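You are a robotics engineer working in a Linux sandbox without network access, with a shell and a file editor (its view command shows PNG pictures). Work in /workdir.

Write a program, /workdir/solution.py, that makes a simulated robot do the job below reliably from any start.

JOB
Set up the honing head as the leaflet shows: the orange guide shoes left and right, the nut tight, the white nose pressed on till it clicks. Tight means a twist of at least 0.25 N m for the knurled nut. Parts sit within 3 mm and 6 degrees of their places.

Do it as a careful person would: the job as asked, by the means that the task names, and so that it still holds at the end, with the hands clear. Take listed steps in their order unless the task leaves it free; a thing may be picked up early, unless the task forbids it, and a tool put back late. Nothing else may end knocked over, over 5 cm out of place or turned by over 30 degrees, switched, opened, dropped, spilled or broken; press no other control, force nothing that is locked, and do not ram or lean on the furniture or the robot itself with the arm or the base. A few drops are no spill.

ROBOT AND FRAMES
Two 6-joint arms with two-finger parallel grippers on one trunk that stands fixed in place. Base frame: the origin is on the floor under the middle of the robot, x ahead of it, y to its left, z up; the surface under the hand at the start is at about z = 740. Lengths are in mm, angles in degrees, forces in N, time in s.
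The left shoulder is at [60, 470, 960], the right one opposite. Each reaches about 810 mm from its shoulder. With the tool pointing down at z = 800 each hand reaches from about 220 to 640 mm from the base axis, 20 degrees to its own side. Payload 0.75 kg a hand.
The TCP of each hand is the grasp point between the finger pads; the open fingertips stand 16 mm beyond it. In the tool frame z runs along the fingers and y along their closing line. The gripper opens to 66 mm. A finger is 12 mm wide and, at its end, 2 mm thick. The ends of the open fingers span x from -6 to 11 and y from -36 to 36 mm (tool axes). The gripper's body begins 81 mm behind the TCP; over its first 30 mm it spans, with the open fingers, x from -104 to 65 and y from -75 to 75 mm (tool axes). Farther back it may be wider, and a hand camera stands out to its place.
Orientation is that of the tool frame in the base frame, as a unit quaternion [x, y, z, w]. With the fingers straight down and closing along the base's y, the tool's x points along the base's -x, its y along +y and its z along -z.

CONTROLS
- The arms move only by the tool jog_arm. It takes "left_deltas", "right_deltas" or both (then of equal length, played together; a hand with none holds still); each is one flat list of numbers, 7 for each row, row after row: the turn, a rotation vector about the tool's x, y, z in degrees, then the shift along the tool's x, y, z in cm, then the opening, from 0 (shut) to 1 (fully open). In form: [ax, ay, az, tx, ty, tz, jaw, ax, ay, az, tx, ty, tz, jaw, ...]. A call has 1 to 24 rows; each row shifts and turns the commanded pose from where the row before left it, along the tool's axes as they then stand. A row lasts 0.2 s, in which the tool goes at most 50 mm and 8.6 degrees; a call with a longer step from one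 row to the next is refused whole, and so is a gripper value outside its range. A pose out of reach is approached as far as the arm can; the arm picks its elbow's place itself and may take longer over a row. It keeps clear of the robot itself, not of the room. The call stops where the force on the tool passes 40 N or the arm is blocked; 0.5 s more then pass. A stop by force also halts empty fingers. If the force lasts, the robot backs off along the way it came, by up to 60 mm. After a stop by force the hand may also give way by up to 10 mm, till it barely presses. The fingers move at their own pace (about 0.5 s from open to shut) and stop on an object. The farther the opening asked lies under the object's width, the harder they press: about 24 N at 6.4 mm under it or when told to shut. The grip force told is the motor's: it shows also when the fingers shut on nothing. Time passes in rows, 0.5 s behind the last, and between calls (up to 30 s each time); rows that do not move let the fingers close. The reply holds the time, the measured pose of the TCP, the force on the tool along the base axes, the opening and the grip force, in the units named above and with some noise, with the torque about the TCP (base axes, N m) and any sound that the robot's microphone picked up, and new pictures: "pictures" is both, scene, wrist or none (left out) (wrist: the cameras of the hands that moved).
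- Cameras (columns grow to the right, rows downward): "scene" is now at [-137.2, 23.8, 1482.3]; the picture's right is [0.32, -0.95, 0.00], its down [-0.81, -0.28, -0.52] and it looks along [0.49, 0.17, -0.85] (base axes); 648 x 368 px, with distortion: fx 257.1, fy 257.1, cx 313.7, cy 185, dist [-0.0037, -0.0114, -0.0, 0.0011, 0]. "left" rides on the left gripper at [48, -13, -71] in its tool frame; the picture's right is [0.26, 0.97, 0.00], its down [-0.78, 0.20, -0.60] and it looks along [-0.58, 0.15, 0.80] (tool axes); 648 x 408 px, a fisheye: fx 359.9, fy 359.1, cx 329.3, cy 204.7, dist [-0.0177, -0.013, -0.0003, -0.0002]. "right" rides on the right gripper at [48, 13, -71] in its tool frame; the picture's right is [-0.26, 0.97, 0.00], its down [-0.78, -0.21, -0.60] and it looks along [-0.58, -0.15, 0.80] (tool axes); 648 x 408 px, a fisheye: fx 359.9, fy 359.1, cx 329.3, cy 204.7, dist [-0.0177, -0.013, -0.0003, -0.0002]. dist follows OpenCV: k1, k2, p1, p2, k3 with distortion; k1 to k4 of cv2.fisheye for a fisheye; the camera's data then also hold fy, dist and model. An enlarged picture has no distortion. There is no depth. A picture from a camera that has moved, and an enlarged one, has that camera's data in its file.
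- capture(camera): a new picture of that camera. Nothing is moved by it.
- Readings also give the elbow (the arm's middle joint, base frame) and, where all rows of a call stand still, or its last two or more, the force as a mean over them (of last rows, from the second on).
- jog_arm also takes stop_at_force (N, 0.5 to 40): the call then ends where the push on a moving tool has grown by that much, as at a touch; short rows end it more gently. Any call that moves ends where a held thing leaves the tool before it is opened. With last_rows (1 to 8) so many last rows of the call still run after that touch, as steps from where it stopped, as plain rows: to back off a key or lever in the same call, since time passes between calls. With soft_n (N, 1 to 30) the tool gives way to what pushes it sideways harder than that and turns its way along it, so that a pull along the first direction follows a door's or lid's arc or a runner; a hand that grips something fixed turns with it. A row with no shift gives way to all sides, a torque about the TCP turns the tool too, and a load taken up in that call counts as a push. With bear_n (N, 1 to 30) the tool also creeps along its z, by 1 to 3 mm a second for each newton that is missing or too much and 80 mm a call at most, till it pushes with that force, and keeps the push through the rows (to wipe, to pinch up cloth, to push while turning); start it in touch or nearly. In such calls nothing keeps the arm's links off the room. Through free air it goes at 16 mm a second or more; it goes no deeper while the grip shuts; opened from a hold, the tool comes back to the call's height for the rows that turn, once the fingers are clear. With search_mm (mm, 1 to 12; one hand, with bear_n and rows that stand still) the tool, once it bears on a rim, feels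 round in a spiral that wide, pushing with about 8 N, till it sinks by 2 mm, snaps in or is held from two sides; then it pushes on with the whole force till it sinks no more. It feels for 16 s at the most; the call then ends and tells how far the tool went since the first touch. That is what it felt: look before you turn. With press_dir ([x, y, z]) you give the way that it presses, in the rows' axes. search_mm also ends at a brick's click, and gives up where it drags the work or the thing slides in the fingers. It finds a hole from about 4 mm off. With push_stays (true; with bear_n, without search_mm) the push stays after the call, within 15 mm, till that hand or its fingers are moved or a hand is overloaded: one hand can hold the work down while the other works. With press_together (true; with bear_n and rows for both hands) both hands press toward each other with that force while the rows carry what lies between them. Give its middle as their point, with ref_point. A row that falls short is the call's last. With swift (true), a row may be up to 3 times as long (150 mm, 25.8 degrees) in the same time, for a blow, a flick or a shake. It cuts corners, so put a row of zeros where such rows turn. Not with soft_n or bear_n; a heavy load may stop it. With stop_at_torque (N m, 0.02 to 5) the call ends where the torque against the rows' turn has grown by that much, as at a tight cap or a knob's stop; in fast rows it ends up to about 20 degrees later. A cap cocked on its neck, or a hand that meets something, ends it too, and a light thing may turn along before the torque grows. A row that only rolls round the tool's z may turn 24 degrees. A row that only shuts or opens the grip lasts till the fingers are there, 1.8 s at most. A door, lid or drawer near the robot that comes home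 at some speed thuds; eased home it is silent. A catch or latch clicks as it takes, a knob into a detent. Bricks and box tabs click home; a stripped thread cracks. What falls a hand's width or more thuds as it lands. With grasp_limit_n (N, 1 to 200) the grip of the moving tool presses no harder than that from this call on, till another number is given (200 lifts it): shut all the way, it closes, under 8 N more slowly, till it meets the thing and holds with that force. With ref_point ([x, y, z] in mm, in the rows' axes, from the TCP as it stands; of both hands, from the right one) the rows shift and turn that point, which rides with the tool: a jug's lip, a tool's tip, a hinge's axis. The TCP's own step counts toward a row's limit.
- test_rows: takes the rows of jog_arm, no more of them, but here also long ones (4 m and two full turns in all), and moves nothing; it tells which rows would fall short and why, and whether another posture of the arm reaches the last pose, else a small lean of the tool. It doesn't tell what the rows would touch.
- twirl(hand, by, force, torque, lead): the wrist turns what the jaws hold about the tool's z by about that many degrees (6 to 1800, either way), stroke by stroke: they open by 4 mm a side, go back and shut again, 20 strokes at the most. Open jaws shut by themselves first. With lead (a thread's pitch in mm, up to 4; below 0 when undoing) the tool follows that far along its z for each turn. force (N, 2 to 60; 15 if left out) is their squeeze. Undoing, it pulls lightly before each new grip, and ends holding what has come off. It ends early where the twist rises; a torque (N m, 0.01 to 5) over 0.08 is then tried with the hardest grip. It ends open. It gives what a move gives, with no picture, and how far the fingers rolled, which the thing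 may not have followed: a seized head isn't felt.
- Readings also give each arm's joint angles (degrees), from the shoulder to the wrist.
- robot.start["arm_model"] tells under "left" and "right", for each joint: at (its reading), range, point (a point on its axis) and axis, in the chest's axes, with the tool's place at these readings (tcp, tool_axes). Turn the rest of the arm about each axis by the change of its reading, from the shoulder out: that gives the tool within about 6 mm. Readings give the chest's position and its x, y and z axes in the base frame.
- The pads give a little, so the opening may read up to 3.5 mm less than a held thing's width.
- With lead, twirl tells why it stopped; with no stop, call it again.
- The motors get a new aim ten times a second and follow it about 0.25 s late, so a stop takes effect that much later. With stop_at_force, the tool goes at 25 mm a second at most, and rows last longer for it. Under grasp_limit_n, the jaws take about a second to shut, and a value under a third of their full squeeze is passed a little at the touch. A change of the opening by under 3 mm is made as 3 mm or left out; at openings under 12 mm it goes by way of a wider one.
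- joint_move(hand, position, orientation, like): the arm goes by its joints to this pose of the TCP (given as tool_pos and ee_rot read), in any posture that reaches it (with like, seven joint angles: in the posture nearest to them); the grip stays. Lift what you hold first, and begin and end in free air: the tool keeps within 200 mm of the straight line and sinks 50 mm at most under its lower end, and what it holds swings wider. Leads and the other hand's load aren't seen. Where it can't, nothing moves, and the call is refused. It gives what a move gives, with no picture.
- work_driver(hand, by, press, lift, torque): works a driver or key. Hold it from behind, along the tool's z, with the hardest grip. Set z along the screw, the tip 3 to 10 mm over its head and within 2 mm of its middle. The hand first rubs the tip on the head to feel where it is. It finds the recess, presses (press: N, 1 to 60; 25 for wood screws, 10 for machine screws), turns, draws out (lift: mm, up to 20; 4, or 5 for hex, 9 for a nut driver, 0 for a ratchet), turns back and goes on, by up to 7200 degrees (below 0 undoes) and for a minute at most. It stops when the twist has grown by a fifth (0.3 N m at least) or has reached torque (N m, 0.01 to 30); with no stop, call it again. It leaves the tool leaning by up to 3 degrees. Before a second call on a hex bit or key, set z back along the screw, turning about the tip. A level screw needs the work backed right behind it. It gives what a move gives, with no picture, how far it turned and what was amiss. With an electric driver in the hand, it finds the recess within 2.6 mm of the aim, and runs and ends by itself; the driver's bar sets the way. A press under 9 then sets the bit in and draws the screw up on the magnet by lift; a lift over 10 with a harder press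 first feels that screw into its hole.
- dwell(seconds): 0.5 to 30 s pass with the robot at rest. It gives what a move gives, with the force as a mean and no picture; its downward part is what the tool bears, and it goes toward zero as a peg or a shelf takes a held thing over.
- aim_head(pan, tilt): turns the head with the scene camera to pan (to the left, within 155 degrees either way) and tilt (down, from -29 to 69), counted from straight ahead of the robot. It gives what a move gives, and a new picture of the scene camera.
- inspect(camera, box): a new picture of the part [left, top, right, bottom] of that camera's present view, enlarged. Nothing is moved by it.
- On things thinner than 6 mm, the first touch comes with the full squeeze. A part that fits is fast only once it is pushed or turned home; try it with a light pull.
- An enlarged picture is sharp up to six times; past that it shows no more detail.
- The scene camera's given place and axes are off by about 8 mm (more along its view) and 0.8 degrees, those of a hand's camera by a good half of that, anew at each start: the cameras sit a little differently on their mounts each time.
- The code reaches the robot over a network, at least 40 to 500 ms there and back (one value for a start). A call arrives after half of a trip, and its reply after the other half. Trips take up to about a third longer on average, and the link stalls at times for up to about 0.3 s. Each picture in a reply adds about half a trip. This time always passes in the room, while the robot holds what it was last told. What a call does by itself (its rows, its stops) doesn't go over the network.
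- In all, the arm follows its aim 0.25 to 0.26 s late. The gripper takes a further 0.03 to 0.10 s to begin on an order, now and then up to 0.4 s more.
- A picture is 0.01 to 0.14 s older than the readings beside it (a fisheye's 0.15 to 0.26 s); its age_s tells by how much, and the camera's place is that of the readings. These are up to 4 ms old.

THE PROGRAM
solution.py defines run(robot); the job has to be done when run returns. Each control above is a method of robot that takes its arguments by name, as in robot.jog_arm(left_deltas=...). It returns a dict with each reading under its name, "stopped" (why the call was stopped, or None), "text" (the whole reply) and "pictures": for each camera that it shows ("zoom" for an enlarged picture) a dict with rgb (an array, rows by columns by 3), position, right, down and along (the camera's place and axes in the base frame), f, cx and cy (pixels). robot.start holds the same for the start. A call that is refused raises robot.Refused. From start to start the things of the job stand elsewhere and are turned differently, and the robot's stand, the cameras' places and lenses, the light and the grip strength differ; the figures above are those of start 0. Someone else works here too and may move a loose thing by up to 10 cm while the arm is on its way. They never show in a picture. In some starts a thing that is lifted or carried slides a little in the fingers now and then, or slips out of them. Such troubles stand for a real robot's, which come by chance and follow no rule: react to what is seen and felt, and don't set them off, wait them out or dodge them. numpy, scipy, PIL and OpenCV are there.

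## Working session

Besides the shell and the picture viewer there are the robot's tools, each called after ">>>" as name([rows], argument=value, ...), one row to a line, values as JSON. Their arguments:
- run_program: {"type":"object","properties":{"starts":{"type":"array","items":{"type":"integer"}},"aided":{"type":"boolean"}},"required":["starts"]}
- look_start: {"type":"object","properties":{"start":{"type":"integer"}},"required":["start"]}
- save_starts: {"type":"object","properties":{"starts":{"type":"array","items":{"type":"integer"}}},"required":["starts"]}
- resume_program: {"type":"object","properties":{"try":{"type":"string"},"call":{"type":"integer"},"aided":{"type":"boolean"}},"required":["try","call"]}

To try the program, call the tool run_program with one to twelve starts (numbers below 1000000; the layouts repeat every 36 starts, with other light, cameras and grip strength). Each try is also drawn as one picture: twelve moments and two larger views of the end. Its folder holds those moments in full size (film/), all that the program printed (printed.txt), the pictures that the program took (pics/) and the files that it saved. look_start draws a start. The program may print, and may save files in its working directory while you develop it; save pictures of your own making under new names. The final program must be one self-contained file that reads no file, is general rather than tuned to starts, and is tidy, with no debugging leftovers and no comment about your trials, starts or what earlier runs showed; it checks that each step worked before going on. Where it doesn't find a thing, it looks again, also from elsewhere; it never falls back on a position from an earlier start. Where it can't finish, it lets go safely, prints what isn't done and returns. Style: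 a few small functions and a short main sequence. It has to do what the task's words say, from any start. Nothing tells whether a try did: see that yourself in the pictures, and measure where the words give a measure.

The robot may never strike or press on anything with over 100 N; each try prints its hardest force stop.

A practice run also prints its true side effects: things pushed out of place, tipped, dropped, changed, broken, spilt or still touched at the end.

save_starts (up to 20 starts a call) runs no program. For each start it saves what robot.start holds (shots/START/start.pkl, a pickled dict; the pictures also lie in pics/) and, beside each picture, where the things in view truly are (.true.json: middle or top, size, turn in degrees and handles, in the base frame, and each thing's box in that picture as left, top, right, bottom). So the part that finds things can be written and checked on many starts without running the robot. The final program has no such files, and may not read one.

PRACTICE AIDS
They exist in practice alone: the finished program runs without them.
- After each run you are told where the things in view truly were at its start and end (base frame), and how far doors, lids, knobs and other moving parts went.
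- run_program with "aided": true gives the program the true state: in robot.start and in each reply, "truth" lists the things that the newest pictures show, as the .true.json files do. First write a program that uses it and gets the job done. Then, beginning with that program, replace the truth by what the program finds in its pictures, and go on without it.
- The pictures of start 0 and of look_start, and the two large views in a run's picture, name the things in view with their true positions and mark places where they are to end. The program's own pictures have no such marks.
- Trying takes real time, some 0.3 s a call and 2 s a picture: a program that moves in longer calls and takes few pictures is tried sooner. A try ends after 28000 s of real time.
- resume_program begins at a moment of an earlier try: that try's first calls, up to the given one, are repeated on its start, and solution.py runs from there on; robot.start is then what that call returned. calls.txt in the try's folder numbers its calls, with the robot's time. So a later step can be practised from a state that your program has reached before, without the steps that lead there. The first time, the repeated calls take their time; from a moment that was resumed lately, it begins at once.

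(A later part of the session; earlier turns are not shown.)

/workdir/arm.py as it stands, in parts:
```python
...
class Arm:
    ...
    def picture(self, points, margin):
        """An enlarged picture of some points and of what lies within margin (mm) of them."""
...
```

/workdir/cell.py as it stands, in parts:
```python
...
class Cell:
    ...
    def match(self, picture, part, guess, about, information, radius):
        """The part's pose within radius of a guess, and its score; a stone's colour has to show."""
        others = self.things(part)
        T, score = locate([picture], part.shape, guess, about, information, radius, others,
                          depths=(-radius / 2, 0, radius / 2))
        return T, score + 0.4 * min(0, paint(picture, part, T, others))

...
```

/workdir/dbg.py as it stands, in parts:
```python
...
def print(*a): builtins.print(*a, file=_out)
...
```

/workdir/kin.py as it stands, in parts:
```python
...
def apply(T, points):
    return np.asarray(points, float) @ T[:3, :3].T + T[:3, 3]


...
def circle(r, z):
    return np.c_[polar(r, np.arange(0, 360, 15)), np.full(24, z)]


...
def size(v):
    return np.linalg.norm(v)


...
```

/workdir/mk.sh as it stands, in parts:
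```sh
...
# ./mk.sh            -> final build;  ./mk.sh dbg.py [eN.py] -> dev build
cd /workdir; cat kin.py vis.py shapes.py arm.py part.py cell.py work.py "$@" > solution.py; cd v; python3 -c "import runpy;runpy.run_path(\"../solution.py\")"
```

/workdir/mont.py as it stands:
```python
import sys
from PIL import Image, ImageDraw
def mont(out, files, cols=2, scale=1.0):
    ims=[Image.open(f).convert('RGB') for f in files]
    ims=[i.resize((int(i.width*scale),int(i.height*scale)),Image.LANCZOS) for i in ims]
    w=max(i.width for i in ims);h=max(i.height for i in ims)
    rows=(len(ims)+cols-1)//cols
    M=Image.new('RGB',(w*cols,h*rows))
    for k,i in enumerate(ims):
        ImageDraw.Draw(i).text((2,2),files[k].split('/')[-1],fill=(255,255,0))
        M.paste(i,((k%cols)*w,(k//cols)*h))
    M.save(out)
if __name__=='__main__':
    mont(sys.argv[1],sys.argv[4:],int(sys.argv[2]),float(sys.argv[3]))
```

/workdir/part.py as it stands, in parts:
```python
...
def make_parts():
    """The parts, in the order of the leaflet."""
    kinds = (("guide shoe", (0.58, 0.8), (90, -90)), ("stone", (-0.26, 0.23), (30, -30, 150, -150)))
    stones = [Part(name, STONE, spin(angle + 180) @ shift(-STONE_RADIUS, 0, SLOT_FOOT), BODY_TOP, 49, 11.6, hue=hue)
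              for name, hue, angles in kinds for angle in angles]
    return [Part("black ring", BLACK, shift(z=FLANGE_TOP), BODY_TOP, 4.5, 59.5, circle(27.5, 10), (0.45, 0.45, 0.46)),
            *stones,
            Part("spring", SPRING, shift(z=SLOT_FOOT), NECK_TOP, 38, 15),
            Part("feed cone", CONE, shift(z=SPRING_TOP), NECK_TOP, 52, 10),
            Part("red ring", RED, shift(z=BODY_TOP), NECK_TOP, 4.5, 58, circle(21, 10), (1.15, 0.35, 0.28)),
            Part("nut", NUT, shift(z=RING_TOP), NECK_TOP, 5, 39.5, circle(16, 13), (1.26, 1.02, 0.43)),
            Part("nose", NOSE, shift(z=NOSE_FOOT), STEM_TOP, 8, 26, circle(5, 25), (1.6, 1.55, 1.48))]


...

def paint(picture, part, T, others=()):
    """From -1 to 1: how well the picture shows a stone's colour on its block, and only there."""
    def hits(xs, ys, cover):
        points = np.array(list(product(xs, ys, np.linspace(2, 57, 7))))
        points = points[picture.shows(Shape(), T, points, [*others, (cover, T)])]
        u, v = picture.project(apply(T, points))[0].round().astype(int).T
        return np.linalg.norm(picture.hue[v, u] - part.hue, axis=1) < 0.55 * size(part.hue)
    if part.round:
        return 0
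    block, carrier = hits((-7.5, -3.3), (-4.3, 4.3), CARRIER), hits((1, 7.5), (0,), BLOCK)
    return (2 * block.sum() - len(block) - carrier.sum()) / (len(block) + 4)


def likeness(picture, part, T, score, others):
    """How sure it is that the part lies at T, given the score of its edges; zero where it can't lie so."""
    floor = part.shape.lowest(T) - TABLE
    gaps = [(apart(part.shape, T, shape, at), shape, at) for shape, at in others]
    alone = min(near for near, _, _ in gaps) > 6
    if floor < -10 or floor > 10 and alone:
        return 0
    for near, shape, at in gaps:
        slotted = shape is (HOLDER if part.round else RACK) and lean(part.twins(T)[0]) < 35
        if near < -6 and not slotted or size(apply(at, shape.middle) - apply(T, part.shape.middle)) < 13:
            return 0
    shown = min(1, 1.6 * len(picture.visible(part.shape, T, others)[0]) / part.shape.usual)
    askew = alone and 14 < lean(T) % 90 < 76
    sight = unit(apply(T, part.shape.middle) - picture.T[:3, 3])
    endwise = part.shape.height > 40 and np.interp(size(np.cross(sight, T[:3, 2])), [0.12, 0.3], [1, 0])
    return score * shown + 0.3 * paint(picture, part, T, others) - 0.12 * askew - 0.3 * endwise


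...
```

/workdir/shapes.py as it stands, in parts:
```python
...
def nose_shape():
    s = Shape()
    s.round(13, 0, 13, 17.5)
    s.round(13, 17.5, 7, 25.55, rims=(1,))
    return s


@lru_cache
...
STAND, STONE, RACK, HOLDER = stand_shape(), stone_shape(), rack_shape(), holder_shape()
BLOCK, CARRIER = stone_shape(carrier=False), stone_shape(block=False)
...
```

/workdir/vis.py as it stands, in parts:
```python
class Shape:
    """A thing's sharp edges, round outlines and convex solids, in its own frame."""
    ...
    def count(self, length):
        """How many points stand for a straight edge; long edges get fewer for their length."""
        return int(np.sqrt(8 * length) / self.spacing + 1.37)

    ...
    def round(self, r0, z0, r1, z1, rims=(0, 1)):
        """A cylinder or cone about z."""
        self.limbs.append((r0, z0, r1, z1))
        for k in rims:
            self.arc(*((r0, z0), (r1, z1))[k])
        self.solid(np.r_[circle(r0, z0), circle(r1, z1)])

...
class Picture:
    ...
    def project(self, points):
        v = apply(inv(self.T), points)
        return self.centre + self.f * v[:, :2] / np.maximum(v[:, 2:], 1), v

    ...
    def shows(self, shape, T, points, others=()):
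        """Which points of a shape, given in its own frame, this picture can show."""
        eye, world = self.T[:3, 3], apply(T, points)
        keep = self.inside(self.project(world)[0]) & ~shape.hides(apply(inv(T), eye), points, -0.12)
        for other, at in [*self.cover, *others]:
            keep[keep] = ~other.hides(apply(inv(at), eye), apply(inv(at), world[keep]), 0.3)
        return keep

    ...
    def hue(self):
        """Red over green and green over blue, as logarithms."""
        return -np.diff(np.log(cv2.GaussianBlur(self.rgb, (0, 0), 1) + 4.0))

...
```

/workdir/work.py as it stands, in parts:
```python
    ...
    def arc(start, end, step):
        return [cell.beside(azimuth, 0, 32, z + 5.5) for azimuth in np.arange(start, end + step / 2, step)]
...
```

View /workdir/v/m.png

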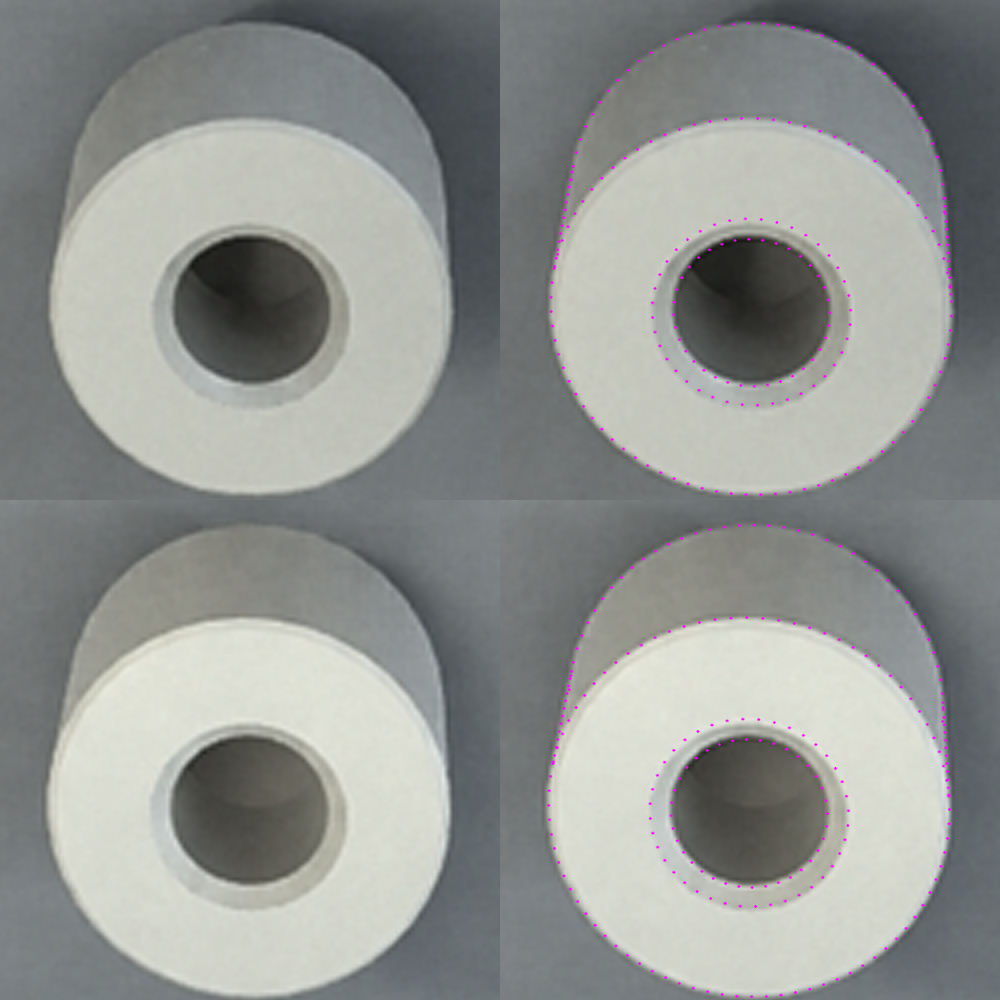

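```bash
cd /workdir && mkdir -p old/r28 && cp kin.py vis.py shapes.py arm.py part.py cell.py work.py old/r28/ && python3 - <<'EOF'
import re
def sub(f,a,b):
    s=open(f).read(); assert s.count(a)==1,(f,a,s.count(a)); open(f,'w').write(s.replace(a,b))
sub('shapes.py','''    s.round(13, 17.5, 7, 25.55, rims=(1,))
''','''    s.round(13, 17.5, 7, 25.55, rims=(1,))
    s.arc(5.05, 0)
    s.arc(6.35, 0)
''')
sub('part.py','''4.5, 58, circle(21, 10), (1.15, 0.35, 0.28)),''','''4.5, 58, circle(21, 10), (1.15, 0.35, 0.28),
                 (1.14, 0.24)),''')
sub('part.py','''circle(16, 13), (1.26, 1.02, 0.43)),''','''circle(16, 13), (1.26, 1.02, 0.43), (0.23, 0.9)),''')
a=open('part.py').read(); i=a.index('def paint'); j=a.index('def likeness')
open('part.py','w').write(a[:i]+'''def paint(picture, part, T, others=()):
    """From -1 to 1: how well the picture shows a coloured part's hue where it belongs, and only there."""
    def hits(points, cover):
        points = np.array(list(points))
        points = points[picture.shows(Shape(), T, points, [*others, (cover, T)])]
        u, v = picture.project(apply(T, points))[0].round().astype(int).T
        return np.linalg.norm(picture.hue[v, u] - part.hue, axis=1) < 0.55 * size(part.hue)
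    if part.hue is None:
        return 0
    if part.round:
        coloured, plain = hits(part.skin * [1, 1, 0.5], Shape()), []
    else:
        heights = np.linspace(2, 57, 7)
        coloured = hits(product((-7.5, -3.3), (-4.3, 4.3), heights), CARRIER)
        plain = hits(product((1, 7.5), (0,), heights), BLOCK)
    return (2 * sum(coloured) - len(coloured) - sum(plain)) / (len(coloured) + 4)


'''+a[j:])
EOF
grep -n "<spot\|>find\|<find\|FORCED\|MOUNT\|Giving\|At the" runs/028_start2/log.txt | sed -n '135,220p'; grep -n -A12 "FORCED drop of red ring #365" runs/028_start3/log.txt;  grep -n -A42 "FORCED drop of red ring #593" runs/028_start2/log.txt | cut -c1-170
```

```text
1874:<spot #1429 S403 place [375. -14. 740.] sure 0.77 at [377. -21. 760.] lean 91 15s
1875:<find #1429 True [376.73 -20.79 760.39] lean 89 17s
1992:At the nut: stopped in row 7 (right hand): the held thing left the tool; the commanded pose is now the measured one.
1998:>find #1508 nut [380.68 -16.3  801.27]
2005:<spot #1515 S439 place [350. -20. 740.] sure 0.79 at [341. -23. 747.] lean 1 15s
2006:<find #1515 True [341.   -23.37 747.33] lean 1 18s
2039:At the nut: the nut isn't seen over the stand.
2064:>find #1560 nut [380.82 -20.87 746.46]
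2074:<spot #1570 S449 place [374. -15. 740.] sure 0.76 at [381. -22. 747.] lean 1 15s
2075:<find #1570 True [381.28 -21.54 746.89] lean 1 17s
2096:At the nut: stopped in row 7 (left hand): the held thing left the tool; the commanded pose is now the measured one.
2102:Giving up on nut the nut can't be put in its place
2103:MOUNT nose 1591
2124:FORCED drop of nose #1608 at [ 551. -218.  791.]
2127:At the nose: forced.
2133:>find #1615 nose [ 550.72 -216.59  793.13]
2141:<spot #1623 S458 place [ 551. -217.  740.] sure 0.94 at [ 550. -217.  746.] lean 180 8s
2142:<find #1623 True [ 549.75 -217.44  745.59] lean 180 9s
2216:At the nose: the nose isn't where it was.
2221:>find #1689 nose [309.99  32.45 754.98]
2234:<spot #1702 S468 place [306.  18. 740.] sure 0.79 at [312.  22. 756.] lean 90 9s
2235:<find #1702 True [311.75  21.79 755.7 ] lean 90 11s
2454:At the nose: the nose isn't seen over the stand.
2485:>find #1907 nose [331.06  53.81 752.77]
2495:<spot #1917 S498 place [327.  41. 740.] sure 0.88 at [331.  56. 745.] lean 179 7s
2496:<find #1917 True [331.01  55.87 745.41] lean 179 8s
2530:At the nose: there is no free place for the nose.
2543:>find #1945 nose [330.82  56.34 783.93]
2550:<spot #1952 S514 place [328.  42. 740.] sure 0.92 at [333.  55. 745.] lean 180 8s
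2551:<find #1952 True [332.93  54.8  745.35] lean 180 10s
2720:FORCED drop of nose #2054 at [558.  47. 941.]
2724:At the nose: forced.
2738:>find #2066 nose [557.66  48.39 938.92]
2747:<spot #2075 S577 place [672. -53. 740.] sure 0.88 at [676. -47. 754.] lean 0 8s
2748:<find #2075 True [675.51 -46.89 753.95] lean 0 9s
2749:At the nose: the hands can't get at the nose.
2754:>find #2079 nose [675.51 -46.89 753.95]
2761:<spot #2086 S578 place [672. -53. 740.] sure 0.85 at [676. -46. 754.] lean 0 7s
2762:<find #2086 True [675.99 -46.33 753.76] lean 0 8s
2763:At the nose: the hands can't get at the nose.
2768:>find #2090 nose [675.99 -46.33 753.76]
2775:<spot #2097 S579 place [672. -53. 740.] sure 0.86 at [676. -47. 754.] lean 0 7s
2776:<find #2097 True [675.82 -46.73 754.17] lean 0 8s
2777:At the nose: the hands can't get at the nose.
2782:Giving up on nose the nose can't be put in its place
469:FORCED drop of red ring #365 at [545.  41. 927.]
470-    l #366 at [546.6  41.6 926.6] cmd [0. 0. 0.] s [ 0.9  0.9 -0.7  1.6  0.4  1. ] F [0.0, 0.5, 1.4] 0.32 w 61.2 
471-    l #367 at [546.   41.7 925.6] cmd [0. 0. 0.] s [ 0.9  0.9 -0.8  0.6 -0.2  1. ] F [0.3, -0.6, 0.3] 0.33 w 0.0 
472-At the red ring: forced.
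473-    l #368 at [545.9  41.7 925.6] cmd [0. 0. 0.] s [-0.  0. -0. -0. -0. -0.] F [0.7, -0.9, 0.6] 0.21 w 0.0 
474-    l #369 at [546.6  41.  925.9] cmd [0. 0. 0.] s [ 0.1 -0.  -0.1 -1.   1.4  0. ] F [1.2, -0.6, -0.4] 1.23 w 12.0 
475-    l #370 at [546.8  40.9 931.5] cmd [0.  0.  4.1] s [ 0.1 -0.1  0.9 -0.9 -1.3 -0.1] F [-8.8, 8.8, -1.8] -2.55 w 12.0 
476-    r #371 at [ 278.6 -439.7  950.7] cmd [0. 0. 0.] s [-0.8 -0.9  0.8 -0.1  0.6 -1.1] F [1.6, -0.2, -0.4] -0.43 w 66.0 
477-    r #372 at [ 278.5 -439.8  950.7] cmd [0. 0. 0.] s [-0.8 -0.9  0.7 -0.   0.8 -1. ] F [0.9, 0.1, 0.0] -0.47 w 66.0 
478-    l #373 at [480.9  87.  923. ] cmd [-66.3  45.9   1.4] s [ 1. -1.  1.  1.  1.  1.] F [8.9, -9.1, -0.1] -0.12 w 66.0 
479-    r #374 at [ 452.2 -124.4  957.5] cmd [167.2 318.1   8.8] s [ 1.  1. -1.  1.  1. -1.] F [-6.6, -6.3, -1.3] -1.33 w 66.0 
480-    r #375 at [ 456.5 -114.2  936.9] cmd [  0.1   8.6 -23.9] s [ 1.  1.  1.  1. -1. -1.] F [0.6, 0.3, 3.0] 2.7 w 66.0 
481-  L88 HEAD s=0.61 r=5 d=[-0.16 -0.35  0.67] w=[ 0.12 -0.04  0.03] 0.6s
735:FORCED drop of red ring #593 at [561.  45. 893.]
736-    l #594 at [561.3  44.2 893.8] cmd [0. 0. 0.] s [ 1.  -0.2  1.  -0.4  0.5  1. ] F [4.6, -3.5, 0.7] 0.4 w 62.5 
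737-    l #595 at [560.7  44.  893.7] cmd [0. 0. 0.] s [ 1.  -0.2  0.9 -1.4  0.2  1. ] F [-0.4, 0.3, -0.1] 0.31 w 8.9 
738-At the red ring: forced.
739-    l #596 at [560.8  44.3 893.7] cmd [0. 0. 0.] s [-0.1 -0.   0.1  1.3 -0.6 -0. ] F [-0.4, 0.7, 0.4] 0.38 w 8.9 
740-    r #597 at [ 470.2 -105.6  953.3] cmd [ 3.   2.  33.5] s [ 1. -1. -1. -1.  1.  1.] F [1.0, 0.1, -3.8] -3.8 w 66.0 
741-    r #598 at [ 276.7 -438.5  948.7] cmd [-187.6 -339.5  -10.5] s [-1. -1.  1. -1.  1. -1.] F [4.3, 2.3, 1.5] 0.62 w 66.0 
742-<free_place #598 [380. -20. 740.] lean 0 hand [380.  -20.1 745.6] az -91 t 30 low 1s
743-    l #599 at [558.6  44.4 926.7] cmd [ 0.2 -2.  48.7] s [ 0.4 -1.  -1.   1.   1.  -1. ] F [0.0, 0.4, -4.5] -4.5 w 8.7 
744-    l #600 at [378.  -21.6 930.6] cmd [-180.   -57.1   -6. ] s [ 1. -1.  1.  1.  1. -1.] F [7.2, -10.3, -0.6] -0.6 w 8.7 
745-    l #601 at [387.5 -35.8 797.4] cmd [   6.4    0.3 -169.9] s [-1.  1.  1.  1. -1. -1.] F [-5.1, 5.0, 17.6] 16.06 w 8.8 
746-  L123 RED s=0.10 r=5 d=[-0.32 -0.86 -1.18] w=[ 2.01 -1.66  0.15] 0.3s
747-  L124 RED s=0.11 r=14 d=[12.72 -0.58  9.68] w=[ 0.12  0.7  -0.36] 0.3s
748-  L125 RED s=0.15 r=14 d=[-3.19 -8.75 12.29] w=[-0.87  2.55 -0.72] 0.3s
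749-  L126 RED s=0.24 r=14 d=[-4.76 -8.86 12.29] w=[ 4.64 -4.14  0.36] 0.2s
750-  L127 RED s=0.22 r=14 d=[-8.08 -0.03 15.02] w=[ 1.58 -0.67 -0.06] 0.2s
751-  L128 RED s=0.24 r=14 d=[ 7.18 -0.87 13.65] w=[-0.29 -2.28 -0.88] 0.2s
752-  L129 RED s=0.09 r=14 d=[-0.36 -0.4   0.61] w=[ 5.49  0.88 -1.38] 0.2s
753-  L130 RED s=0.10 r=14 d=[-0.31  0.38  0.93] w=[-1.76 -0.14  0.09] 0.2s
754-  L131 RED s=0.08 r=14 d=[-10.51   8.31  -6.41] w=[-0.83 -0.63  0.48] 0.2s
755-  L132 RED s=0.21 r=14 d=[ -9.27 -10.52  13.28] w=[-0.84  2.02  1.29] 0.2s
756-  L133 RED s=0.24 r=14 d=[ 8.93  0.71 14.13] w=[-1.65 -1.19 -1.22] 0.2s
757-  L134 RED s=0.26 r=14 d=[ 8.64 -0.32 13.22] w=[-2.68  1.37  2.05] 0.2s
758-    l #603 at [384.2 -39.8 789.9] cmd [ -9.1  14.8 -40.6] s [-1.  1.  1.  1. -1. -1.] F [-4.1, 1.1, 32.6] 31.57 w 9.0 
759-  lower l False calls 0 #603 miss [ -4.18  19.7  -62.34] [3.6 1.9 0.3] push 31.57
760-    l #604 at [382.6 -18.4 788.3] cmd [ 0.   0.  48.9] s [-1.  -1.  -0.3 -1.   1.   1. ] F [6.1, -6.5, 4.6] 4.69 w 8.9 
761-    l #605 at [380.8 -15.6 788.1] cmd [0.  0.  5.9] s [-1.  -1.2 -0.8  1.1  0.9  1. ] F [4.1, -5.6, 1.8] 1.44 w 8.9 
762-    l #606 at [380.  -15.  787.4] cmd [0. 0. 0.] s [-1.  -1.1 -0.7  1.3 -1.   1. ] F [-3.5, 3.3, 0.3] 0.09 w 66.0 
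763-    l #607 at [377.8 -11.4 785.2] cmd [0.3 0.  5.9] s [-1.  -1.2 -1.2  1.9 -0.6  1. ] F [5.2, -5.7, -2.8] -3.09 w 66.0 
764-    l #608 at [375.2  -8.6 782. ] cmd [-1.   2.   0.2] s [-1.1 -1.2 -1.   1.8 -1.5  0.2] F [7.2, -8.5, -3.9] -3.8 w 66.0 
765-    l #609 at [373.7  -9.3 784.2] cmd [-2.8 -3.   4. ] s [-0.1 -1.1 -1.1  0.9 -0.6  0.9] F [4.1, -4.4, -4.6] -4.28 w 66.0 
766-    l #610 at [372.1 -10.4 787.4] cmd [-2.9  0.7  1.2] s [-0.1 -1.  -0.3  1.1 -1.2  0.8] F [6.6, -8.6, -3.8] -4.0 w 66.0 
767-    l #611 at [369.6 -10.3 789.7] cmd [ 0.9 -4.   7.3] s [-0.1 -1.  -1.3  1.  -0.7  1. ] F [0.6, 1.2, -4.3] -4.41 w 66.0 
768-    l #612 at [369.  -12.8 795.5] cmd [-3.   0.9  1.3] s [-0.2 -1.   0.3  1.2 -1.4  0.6] F [6.5, -6.4, -3.3] -3.93 w 66.0 
769-    l #613 at [368.6 -14.7 798.3] cmd [ 1.  -4.3  3.2] s [-0.1 -0.6 -1.1  1.1  0.8  0.8] F [-1.3, 3.5, -2.8] -3.1 w 66.0 
770-    l #614 at [365.7 -15.2 837. ] cmd [-2.2 -1.2 42.8] s [ 1. -1. -1. -1.  1.  1.] F [0.0, 1.2, -3.8] -4.61 w 66.0 
771-<set_down #614 [384.37 -40.05 744.97] 5s
772-    l #615 at [366.  -15.5 837.7] cmd [0. 0. 0.] s [ 1.  -1.  -0.8 -1.   0.8  1. ] F [0.0, 0.2, -3.6] -4.53 w 66.0 
773-    l #616 at [364.5 -16.8 929.6] cmd [ 0.   0.  92.3] s [ 1. -1. -1. -1.  1.  1.] F [-0.2, 0.8, -4.5] -4.64 w 66.0 
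774-    r #617 at [ 275.2 -439.9  948.1] cmd [0. 0. 0.] s [-0.8 -0.9  0.8 -0.   0.6 -0.4] F [1.5, 0.9, 0.1] -0.25 w 66.0 
775-    r #618 at [ 275.2 -439.9  948.2] cmd [0. 0. 0.] s [-0.8 -0.9  0.8 -0.   0.5 -0.4] F [1.4, 0.3, -0.4] -0.2 w 66.0 
776->find #618 red ring [384.37 -40.05 744.97]
777-    l #619 at [364.  -17.3 948.8] cmd [-0.4  0.1 20. ] s [ 1. -1. -1. -1.  1.  1.] F [0.2, 1.8, -4.3] -4.3 w 66.0 
```

```bash
cd /workdir && sed -n 481,486p runs/028_start3/log.txt | cut -c1-170; python3 mont.py v/m.png 3 0.8 runs/028_start3/L088a.jpg runs/028_start3/L089a.jpg runs/028_start3/L090a.jpg runs/028_start3/L091a.jpg runs/028_start3/S092.jpg runs/028_start2/S027.jpg; grep -c HEAD runs/027_start7/log.txt; for r in 027_start7 027_start9 028_start6 028_start8; do grep "HEAD s=" runs/$r/log.txt | sed 's/.*s=\([0-9.]*\) .*/\1/' | sort -n | head -12 | tr '\n' ' '; echo; done
```

```text
  L88 HEAD s=0.61 r=5 d=[-0.16 -0.35  0.67] w=[ 0.12 -0.04  0.03] 0.6s
  L89 HEAD s=0.61 r=11 d=[-0.16 -0.35  0.67] w=[ 0.12 -0.04  0.03] 0.7s
  L90 HEAD s=0.61 r=5 d=[-0.25 -0.35  0.33] w=[-0.01  0.11 -0.09] 0.7s
  L91 HEAD s=0.61 r=11 d=[-0.25 -0.35  0.33] w=[-0.01  0.11 -0.09] 0.9s
<height_over_seat #377 red ring None [0. 0. 0.] lean 0.0 3s
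>find #377 red ring [545.26  41.87 925.9 ]
138
0.00 0.00 0.38 0.62 0.62 0.62 0.63 0.63 0.64 0.64 0.65 0.65 
0.00 0.00 0.60 0.60 0.61 0.61 0.62 0.62 0.62 0.62 0.62 0.62 
0.00 0.00 0.61 0.61 0.63 0.65 0.65 0.65 0.65 0.66 0.67 0.67 
0.00 0.00 0.65 0.65 0.65 0.65 0.65 0.66 0.66 0.67 0.67 0.68 
```

View /workdir/v/m.png

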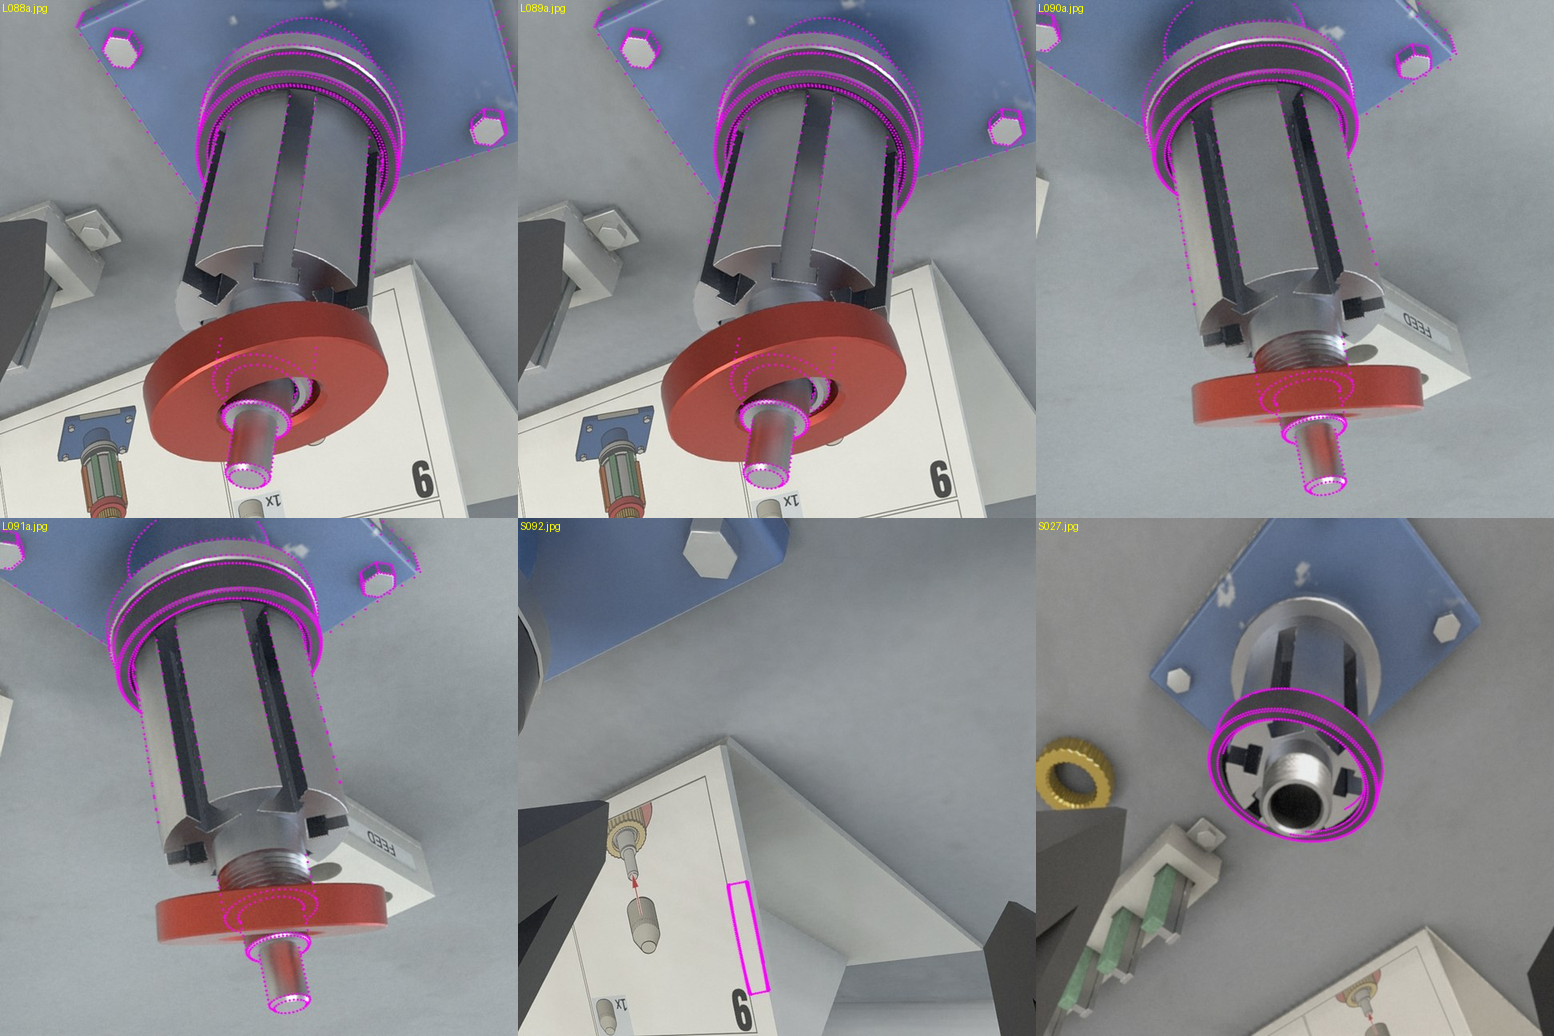

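```bash
cd /workdir && cat > v/h2.py <<'EOF'
import re,glob,numpy as np
for run in sorted(glob.glob('runs/02[3-8]_start*')):
    rows=[]
    try: L=open(run+'/log.txt').read().splitlines()
    except: continue
    for l in L:
        m=re.match(r'  L(\d+) (HEAD|RACK|HOLDER) s=([\d.]+) r=(\d+) d=\[(.*?)\] w=\[(.*?)\]',l)
        if m: rows.append((int(m[1]),m[2],float(m[3]),int(m[4]),np.linalg.norm([float(x) for x in m[5].split()]),np.linalg.norm([float(x) for x in m[6].split()])))
    for name in ('HEAD','RACK','HOLDER'):
        s=[r[2] for r in rows if r[1]==name]
        if s: print(run[5:],name,len(s),np.percentile(s,[5,25,50,75,95]).round(2),[f"L{r[0]} {r[2]} r{r[3]} d{r[4]:.1f} w{r[5]:.1f}" for r in rows if r[1]==name and 0<r[2]<0.6][:7])
EOF
python3 v/h2.py
```

```text
024_start0 HOLDER 2 [0.82 0.83 0.84 0.86 0.87] []
024_start3 HOLDER 2 [0.82 0.84 0.86 0.88 0.9 ] []
024_start7 HOLDER 2 [0.83 0.84 0.84 0.85 0.86] []
025_start0 HEAD 58 [0.72 0.76 0.78 0.79 0.86] []
025_start0 RACK 6 [0.92 0.92 0.92 0.93 0.93] []
025_start3 HEAD 59 [0.65 0.69 0.73 0.78 0.83] []
025_start3 HOLDER 2 [0.84 0.86 0.88 0.89 0.91] []
025_start5 HEAD 3 [0.42 0.56 0.75 0.78 0.8 ] ['L7 0.38 r40 d15.9 w6.3']
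025_start7 HEAD 60 [0.64 0.69 0.7  0.79 0.83] ['L7 0.36 r40 d21.0 w2.3']
025_start7 HOLDER 3 [0.82 0.84 0.85 0.86 0.87] []
026_start1 HEAD 2 [0.73 0.74 0.74 0.75 0.76] []
026_start1 RACK 6 [0.84 0.86 0.89 0.9  0.91] []
026_start1 HOLDER 2 [0.81 0.82 0.82 0.82 0.83] []
026_start2 HEAD 2 [0.74 0.76 0.77 0.78 0.8 ] []
026_start2 RACK 6 [0.76 0.78 0.8  0.84 0.91] []
026_start2 HOLDER 2 [0.79 0.8  0.81 0.82 0.83] []
026_start4 HEAD 2 [0.75 0.76 0.78 0.79 0.8 ] []
026_start4 RACK 6 [0.84 0.84 0.86 0.88 0.92] []
026_start4 HOLDER 2 [0.83 0.83 0.84 0.84 0.84] []
026_start7 HEAD 3 [0.42 0.56 0.74 0.74 0.75] ['L7 0.38 r40 d21.1 w2.2']
026_start7 RACK 6 [0.81 0.82 0.88 0.9  0.92] []
026_start7 HOLDER 2 [0.83 0.84 0.85 0.86 0.87] []
027_start0 HEAD 37 [0.62 0.68 0.72 0.79 0.84] []
027_start0 RACK 28 [0.86 0.88 0.92 0.92 0.93] []
027_start5 HEAD 52 [0.52 0.73 0.75 0.8  0.84] ['L7 0.37 r40 d16.8 w6.8', 'L180 0.3 r5 d1.1 w0.1', 'L181 0.33 r11 d5.1 w0.7']
027_start5 RACK 1 [0.83 0.83 0.83 0.83 0.83] []
027_start7 HEAD 138 [0.63 0.68 0.73 0.78 0.84] ['L7 0.38 r40 d22.0 w2.5']
027_start7 RACK 9 [0.85 0.91 0.95 0.95 0.97] []
027_start7 HOLDER 2 [0.84 0.84 0.84 0.84 0.84] []
027_start9 HEAD 135 [0.62 0.66 0.73 0.76 0.83] []
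027_start9 RACK 24 [0.88 0.96 0.97 0.97 0.98] []
027_start9 HOLDER 2 [0.83 0.84 0.84 0.85 0.86] []
028_start2 HEAD 49 [0.31 0.57 0.68 0.74 0.78] ['L21 0.57 r6 d1.5 w0.6', 'L22 0.57 r11 d1.5 w0.6', 'L204 0.32 r13 d6.6 w0.7', 'L205 0.32 r13 d6.6 w0.6', 'L206 0.57 r5 d0.1 w0.0', 'L207 0.57 r11 d0.1 w0.0', 'L208 0.56 r13 d3.9 w1.1']
028_start2 RACK 3 [0.82 0.84 0.87 0.91 0.94] []
028_start2 HOLDER 16 [0.81 0.81 0.82 0.84 0.87] []
028_start3 HEAD 79 [0.38 0.45 0.6  0.72 0.81] ['L118 0.47 r6 d1.4 w0.4', 'L119 0.47 r11 d1.4 w0.5', 'L122 0.34 r7 d0.9 w0.3', 'L123 0.34 r11 d0.9 w0.3', 'L124 0.59 r5 d0.1 w0.1', 'L125 0.59 r11 d0.1 w0.1', 'L132 0.45 r6 d1.3 w0.5']
028_start3 HOLDER 8 [0.86 0.87 0.88 0.92 0.93] []
028_start6 HEAD 60 [0.61 0.68 0.72 0.78 0.85] []
028_start6 RACK 16 [0.9  0.93 0.94 0.95 0.96] []
028_start8 HEAD 61 [0.65 0.7  0.75 0.78 0.84] []
028_start8 RACK 18 [0.91 0.94 0.95 0.95 0.96] []
```

```bash
cd /workdir && cat > v/h3.py <<'EOF'
import re,glob,numpy as np
for name in ('?','BLACK','STONE','SPRING','CONE','RED','NUT','NOSE'):
  print(name)
  for run in sorted(glob.glob('runs/02[578]_start*')):
    L=open(run+'/log.txt').read().splitlines(); s=[]
    for l in L:
        m=re.match(r'  L(\d+) (\S+) s=([\d.]+) r=(\d+)',l)
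        if m and m[2]==name: s.append(float(m[3]))
    if s: print('  ',run[5:],len(s),' '.join(f'{x:.2f}'[1:] for x in (s if len(s)<32 else np.percentile(s,range(0,101,5)))))
EOF
python3 v/h3.py
```

```text
?
   025_start0 6 .98 .98 .63 .79 .97 .97
   025_start3 6 .80 .98 .98 .97 .97 .60
   025_start5 6 .96 .63 .62 .62 .83 .97
   025_start7 6 .98 .98 .64 .80 .80 .98
   027_start0 6 .98 .98 .63 .79 .97 .97
   027_start5 6 .97 .63 .62 .52 .83 .97
   027_start7 6 .98 .98 .64 .80 .80 .97
   027_start9 6 .77 .98 .63 .95 .95 .62
   028_start2 6 .68 .97 .97 .97 .97 .66
   028_start3 6 .80 .98 .98 .97 .97 .59
   028_start6 6 .98 .98 .98 .96 .96 .62
   028_start8 6 .98 .98 .64 .97 .64 .49
BLACK
   025_start0 11 .84 .77 .73 .84 .83 .82 .84 .78 .83 .77 .70
   025_start5 8 .82 .02 .80 .74 .73 .81 .75 .73
   027_start0 10 .84 .77 .72 .84 .82 .82 .84 .79 .82 .82
   027_start5 10 .82 .76 .69 .83 .82 .84 .80 .85 .82 .86
   027_start7 22 .83 .05 .82 .73 .70 .83 .81 .83 .82 .82 .61 .81 .83 .82 .84 .82 .83 .84 .82 .81 .84 .81
   027_start9 10 .78 .74 .71 .83 .82 .85 .81 .82 .79 .82
   028_start2 24 .78 .73 .67 .78 .74 .70 .84 .78 .84 .82 .83 .81 .81 .83 .74 .71 .67 .81 .79 .85 .78 .81 .77 .82
   028_start3 14 .81 .77 .74 .84 .81 .78 .76 .86 .85 .84 .85 .84 .84 .84
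   028_start6 10 .82 .75 .73 .86 .85 .84 .84 .82 .81 .83
   028_start8 10 .80 .76 .74 .84 .81 .84 .80 .80 .80 .82
STONE
   025_start0 99 .74 .79 .80 .81 .82 .83 .84 .85 .86 .86 .87 .87 .87 .88 .89 .89 .90 .90 .91 .93 .94
   027_start0 57 .30 .42 .81 .84 .85 .86 .86 .87 .87 .88 .88 .89 .89 .90 .90 .91 .91 .91 .92 .93 .94
   027_start5 138 .23 .28 .36 .38 .41 .43 .48 .51 .55 .57 .65 .69 .76 .78 .81 .82 .84 .86 .88 .89 .94
   027_start7 94 .76 .81 .82 .83 .83 .84 .85 .85 .85 .86 .86 .87 .88 .89 .90 .90 .91 .92 .93 .93 .95
   027_start9 117 .11 .44 .72 .79 .79 .81 .82 .83 .84 .84 .85 .85 .87 .88 .89 .89 .91 .92 .92 .93 .97
   028_start6 111 .75 .82 .83 .84 .85 .85 .85 .86 .87 .87 .88 .89 .90 .90 .91 .92 .92 .93 .93 .94 .96
   028_start8 140 .65 .77 .80 .81 .82 .82 .83 .84 .84 .86 .86 .87 .88 .89 .90 .90 .91 .92 .93 .94 .95
SPRING
   025_start3 10 .65 .68 .69 .67 .76 .67 .77 .66 .77 .67
   025_start7 10 .62 .66 .68 .63 .69 .67 .71 .70 .71 .70
   027_start7 10 .63 .69 .70 .62 .69 .70 .70 .69 .70 .67
   027_start9 15 .59 .65 .65 .59 .39 .44 .59 .40 .34 .64 .73 .65 .71 .66 .72
   028_start2 19 .59 .62 .62 .59 .60 .62 .61 .50 .42 .54 .59 .60 .61 .64 .73 .67 .72 .66 .69
   028_start3 11 .65 .69 .69 .60 .64 .67 .63 .74 .69 .76 .69
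CONE
   025_start3 11 .81 .76 .71 .83 .86 .67 .88 .68 .87 .65 .71
   025_start7 14 .83 .76 .72 .82 .77 .75 .80 .86 .80 .86 .79 .85 .75 .72
   027_start7 10 .82 .76 .73 .84 .86 .81 .86 .77 .86 .71
   027_start9 10 .79 .74 .67 .80 .85 .83 .87 .81 .85 .75
   028_start2 9 .77 .71 .68 .71 .68 .66 .81 .82 .82
   028_start3 11 .80 .74 .71 .77 .74 .68 .86 .86 .80 .86 .74
RED
   025_start3 11 .91 .89 .90 .89 .91 .87 .90 .85 .89 .81 .80
   025_start7 16 .87 .13 .86 .84 .87 .87 .84 .88 .85 .88 .87 .88 .86 .89 .83 .76
   027_start7 10 .86 .86 .87 .86 .88 .88 .90 .88 .88 .86
   027_start9 10 .88 .89 .89 .88 .87 .88 .87 .89 .87 .89
   028_start2 23 .84 .81 .85 .84 .82 .85 .85 .86 .88 .10 .11 .15 .24 .22 .24 .09 .10 .08 .21 .24 .26 .25 .04
   028_start3 4 .90 .89 .90 .89
NUT
   025_start3 28 .74 .70 .70 .69 .75 .76 .73 .69 .73 .62 .75 .74 .72 .78 .74 .73 .72 .73 .73 .75 .72 .71 .72 .73 .72 .75 .77 .60
   025_start7 28 .74 .67 .70 .67 .73 .80 .73 .74 .69 .67 .71 .69 .70 .70 .70 .68 .70 .71 .70 .70 .70 .70 .69 .68 .71 .72 .74 .58
   027_start7 18 .72 .69 .69 .68 .72 .88 .71 .82 .69 .80 .70 .81 .71 .82 .71 .82 .69 .78
   027_start9 10 .71 .65 .68 .66 .70 .89 .70 .86 .67 .80
   028_start2 248 .28 .30 .31 .31 .32 .34 .34 .36 .36 .38 .42 .54 .58 .59 .59 .59 .60 .62 .67 .71 .73
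   028_start3 52 .12 .16 .17 .20 .25 .68 .68 .68 .69 .69 .70 .70 .70 .70 .71 .72 .75 .75 .78 .88 .89
NOSE
   025_start3 17 .92 .91 .81 .73 .72 .94 .93 .88 .76 .86 .82 .86 .85 .85 .88 .56 .57
   025_start7 17 .91 .92 .77 .72 .68 .89 .91 .83 .76 .80 .75 .81 .74 .82 .85 .78 .78
   027_start7 15 .91 .91 .77 .67 .71 .89 .91 .80 .75 .82 .68 .80 .73 .79 .75
   027_start9 19 .92 .92 .82 .71 .65 .88 .86 .83 .74 .79 .77 .79 .76 .75 .84 .76 .82 .74 .82
   028_start2 109 .22 .28 .31 .32 .34 .35 .35 .37 .39 .45 .50 .53 .58 .62 .66 .74 .79 .81 .82 .85 .93
   028_start3 141 .21 .27 .30 .31 .32 .35 .36 .37 .39 .40 .41 .43 .46 .52 .55 .59 .65 .77 .81 .86 .93
```

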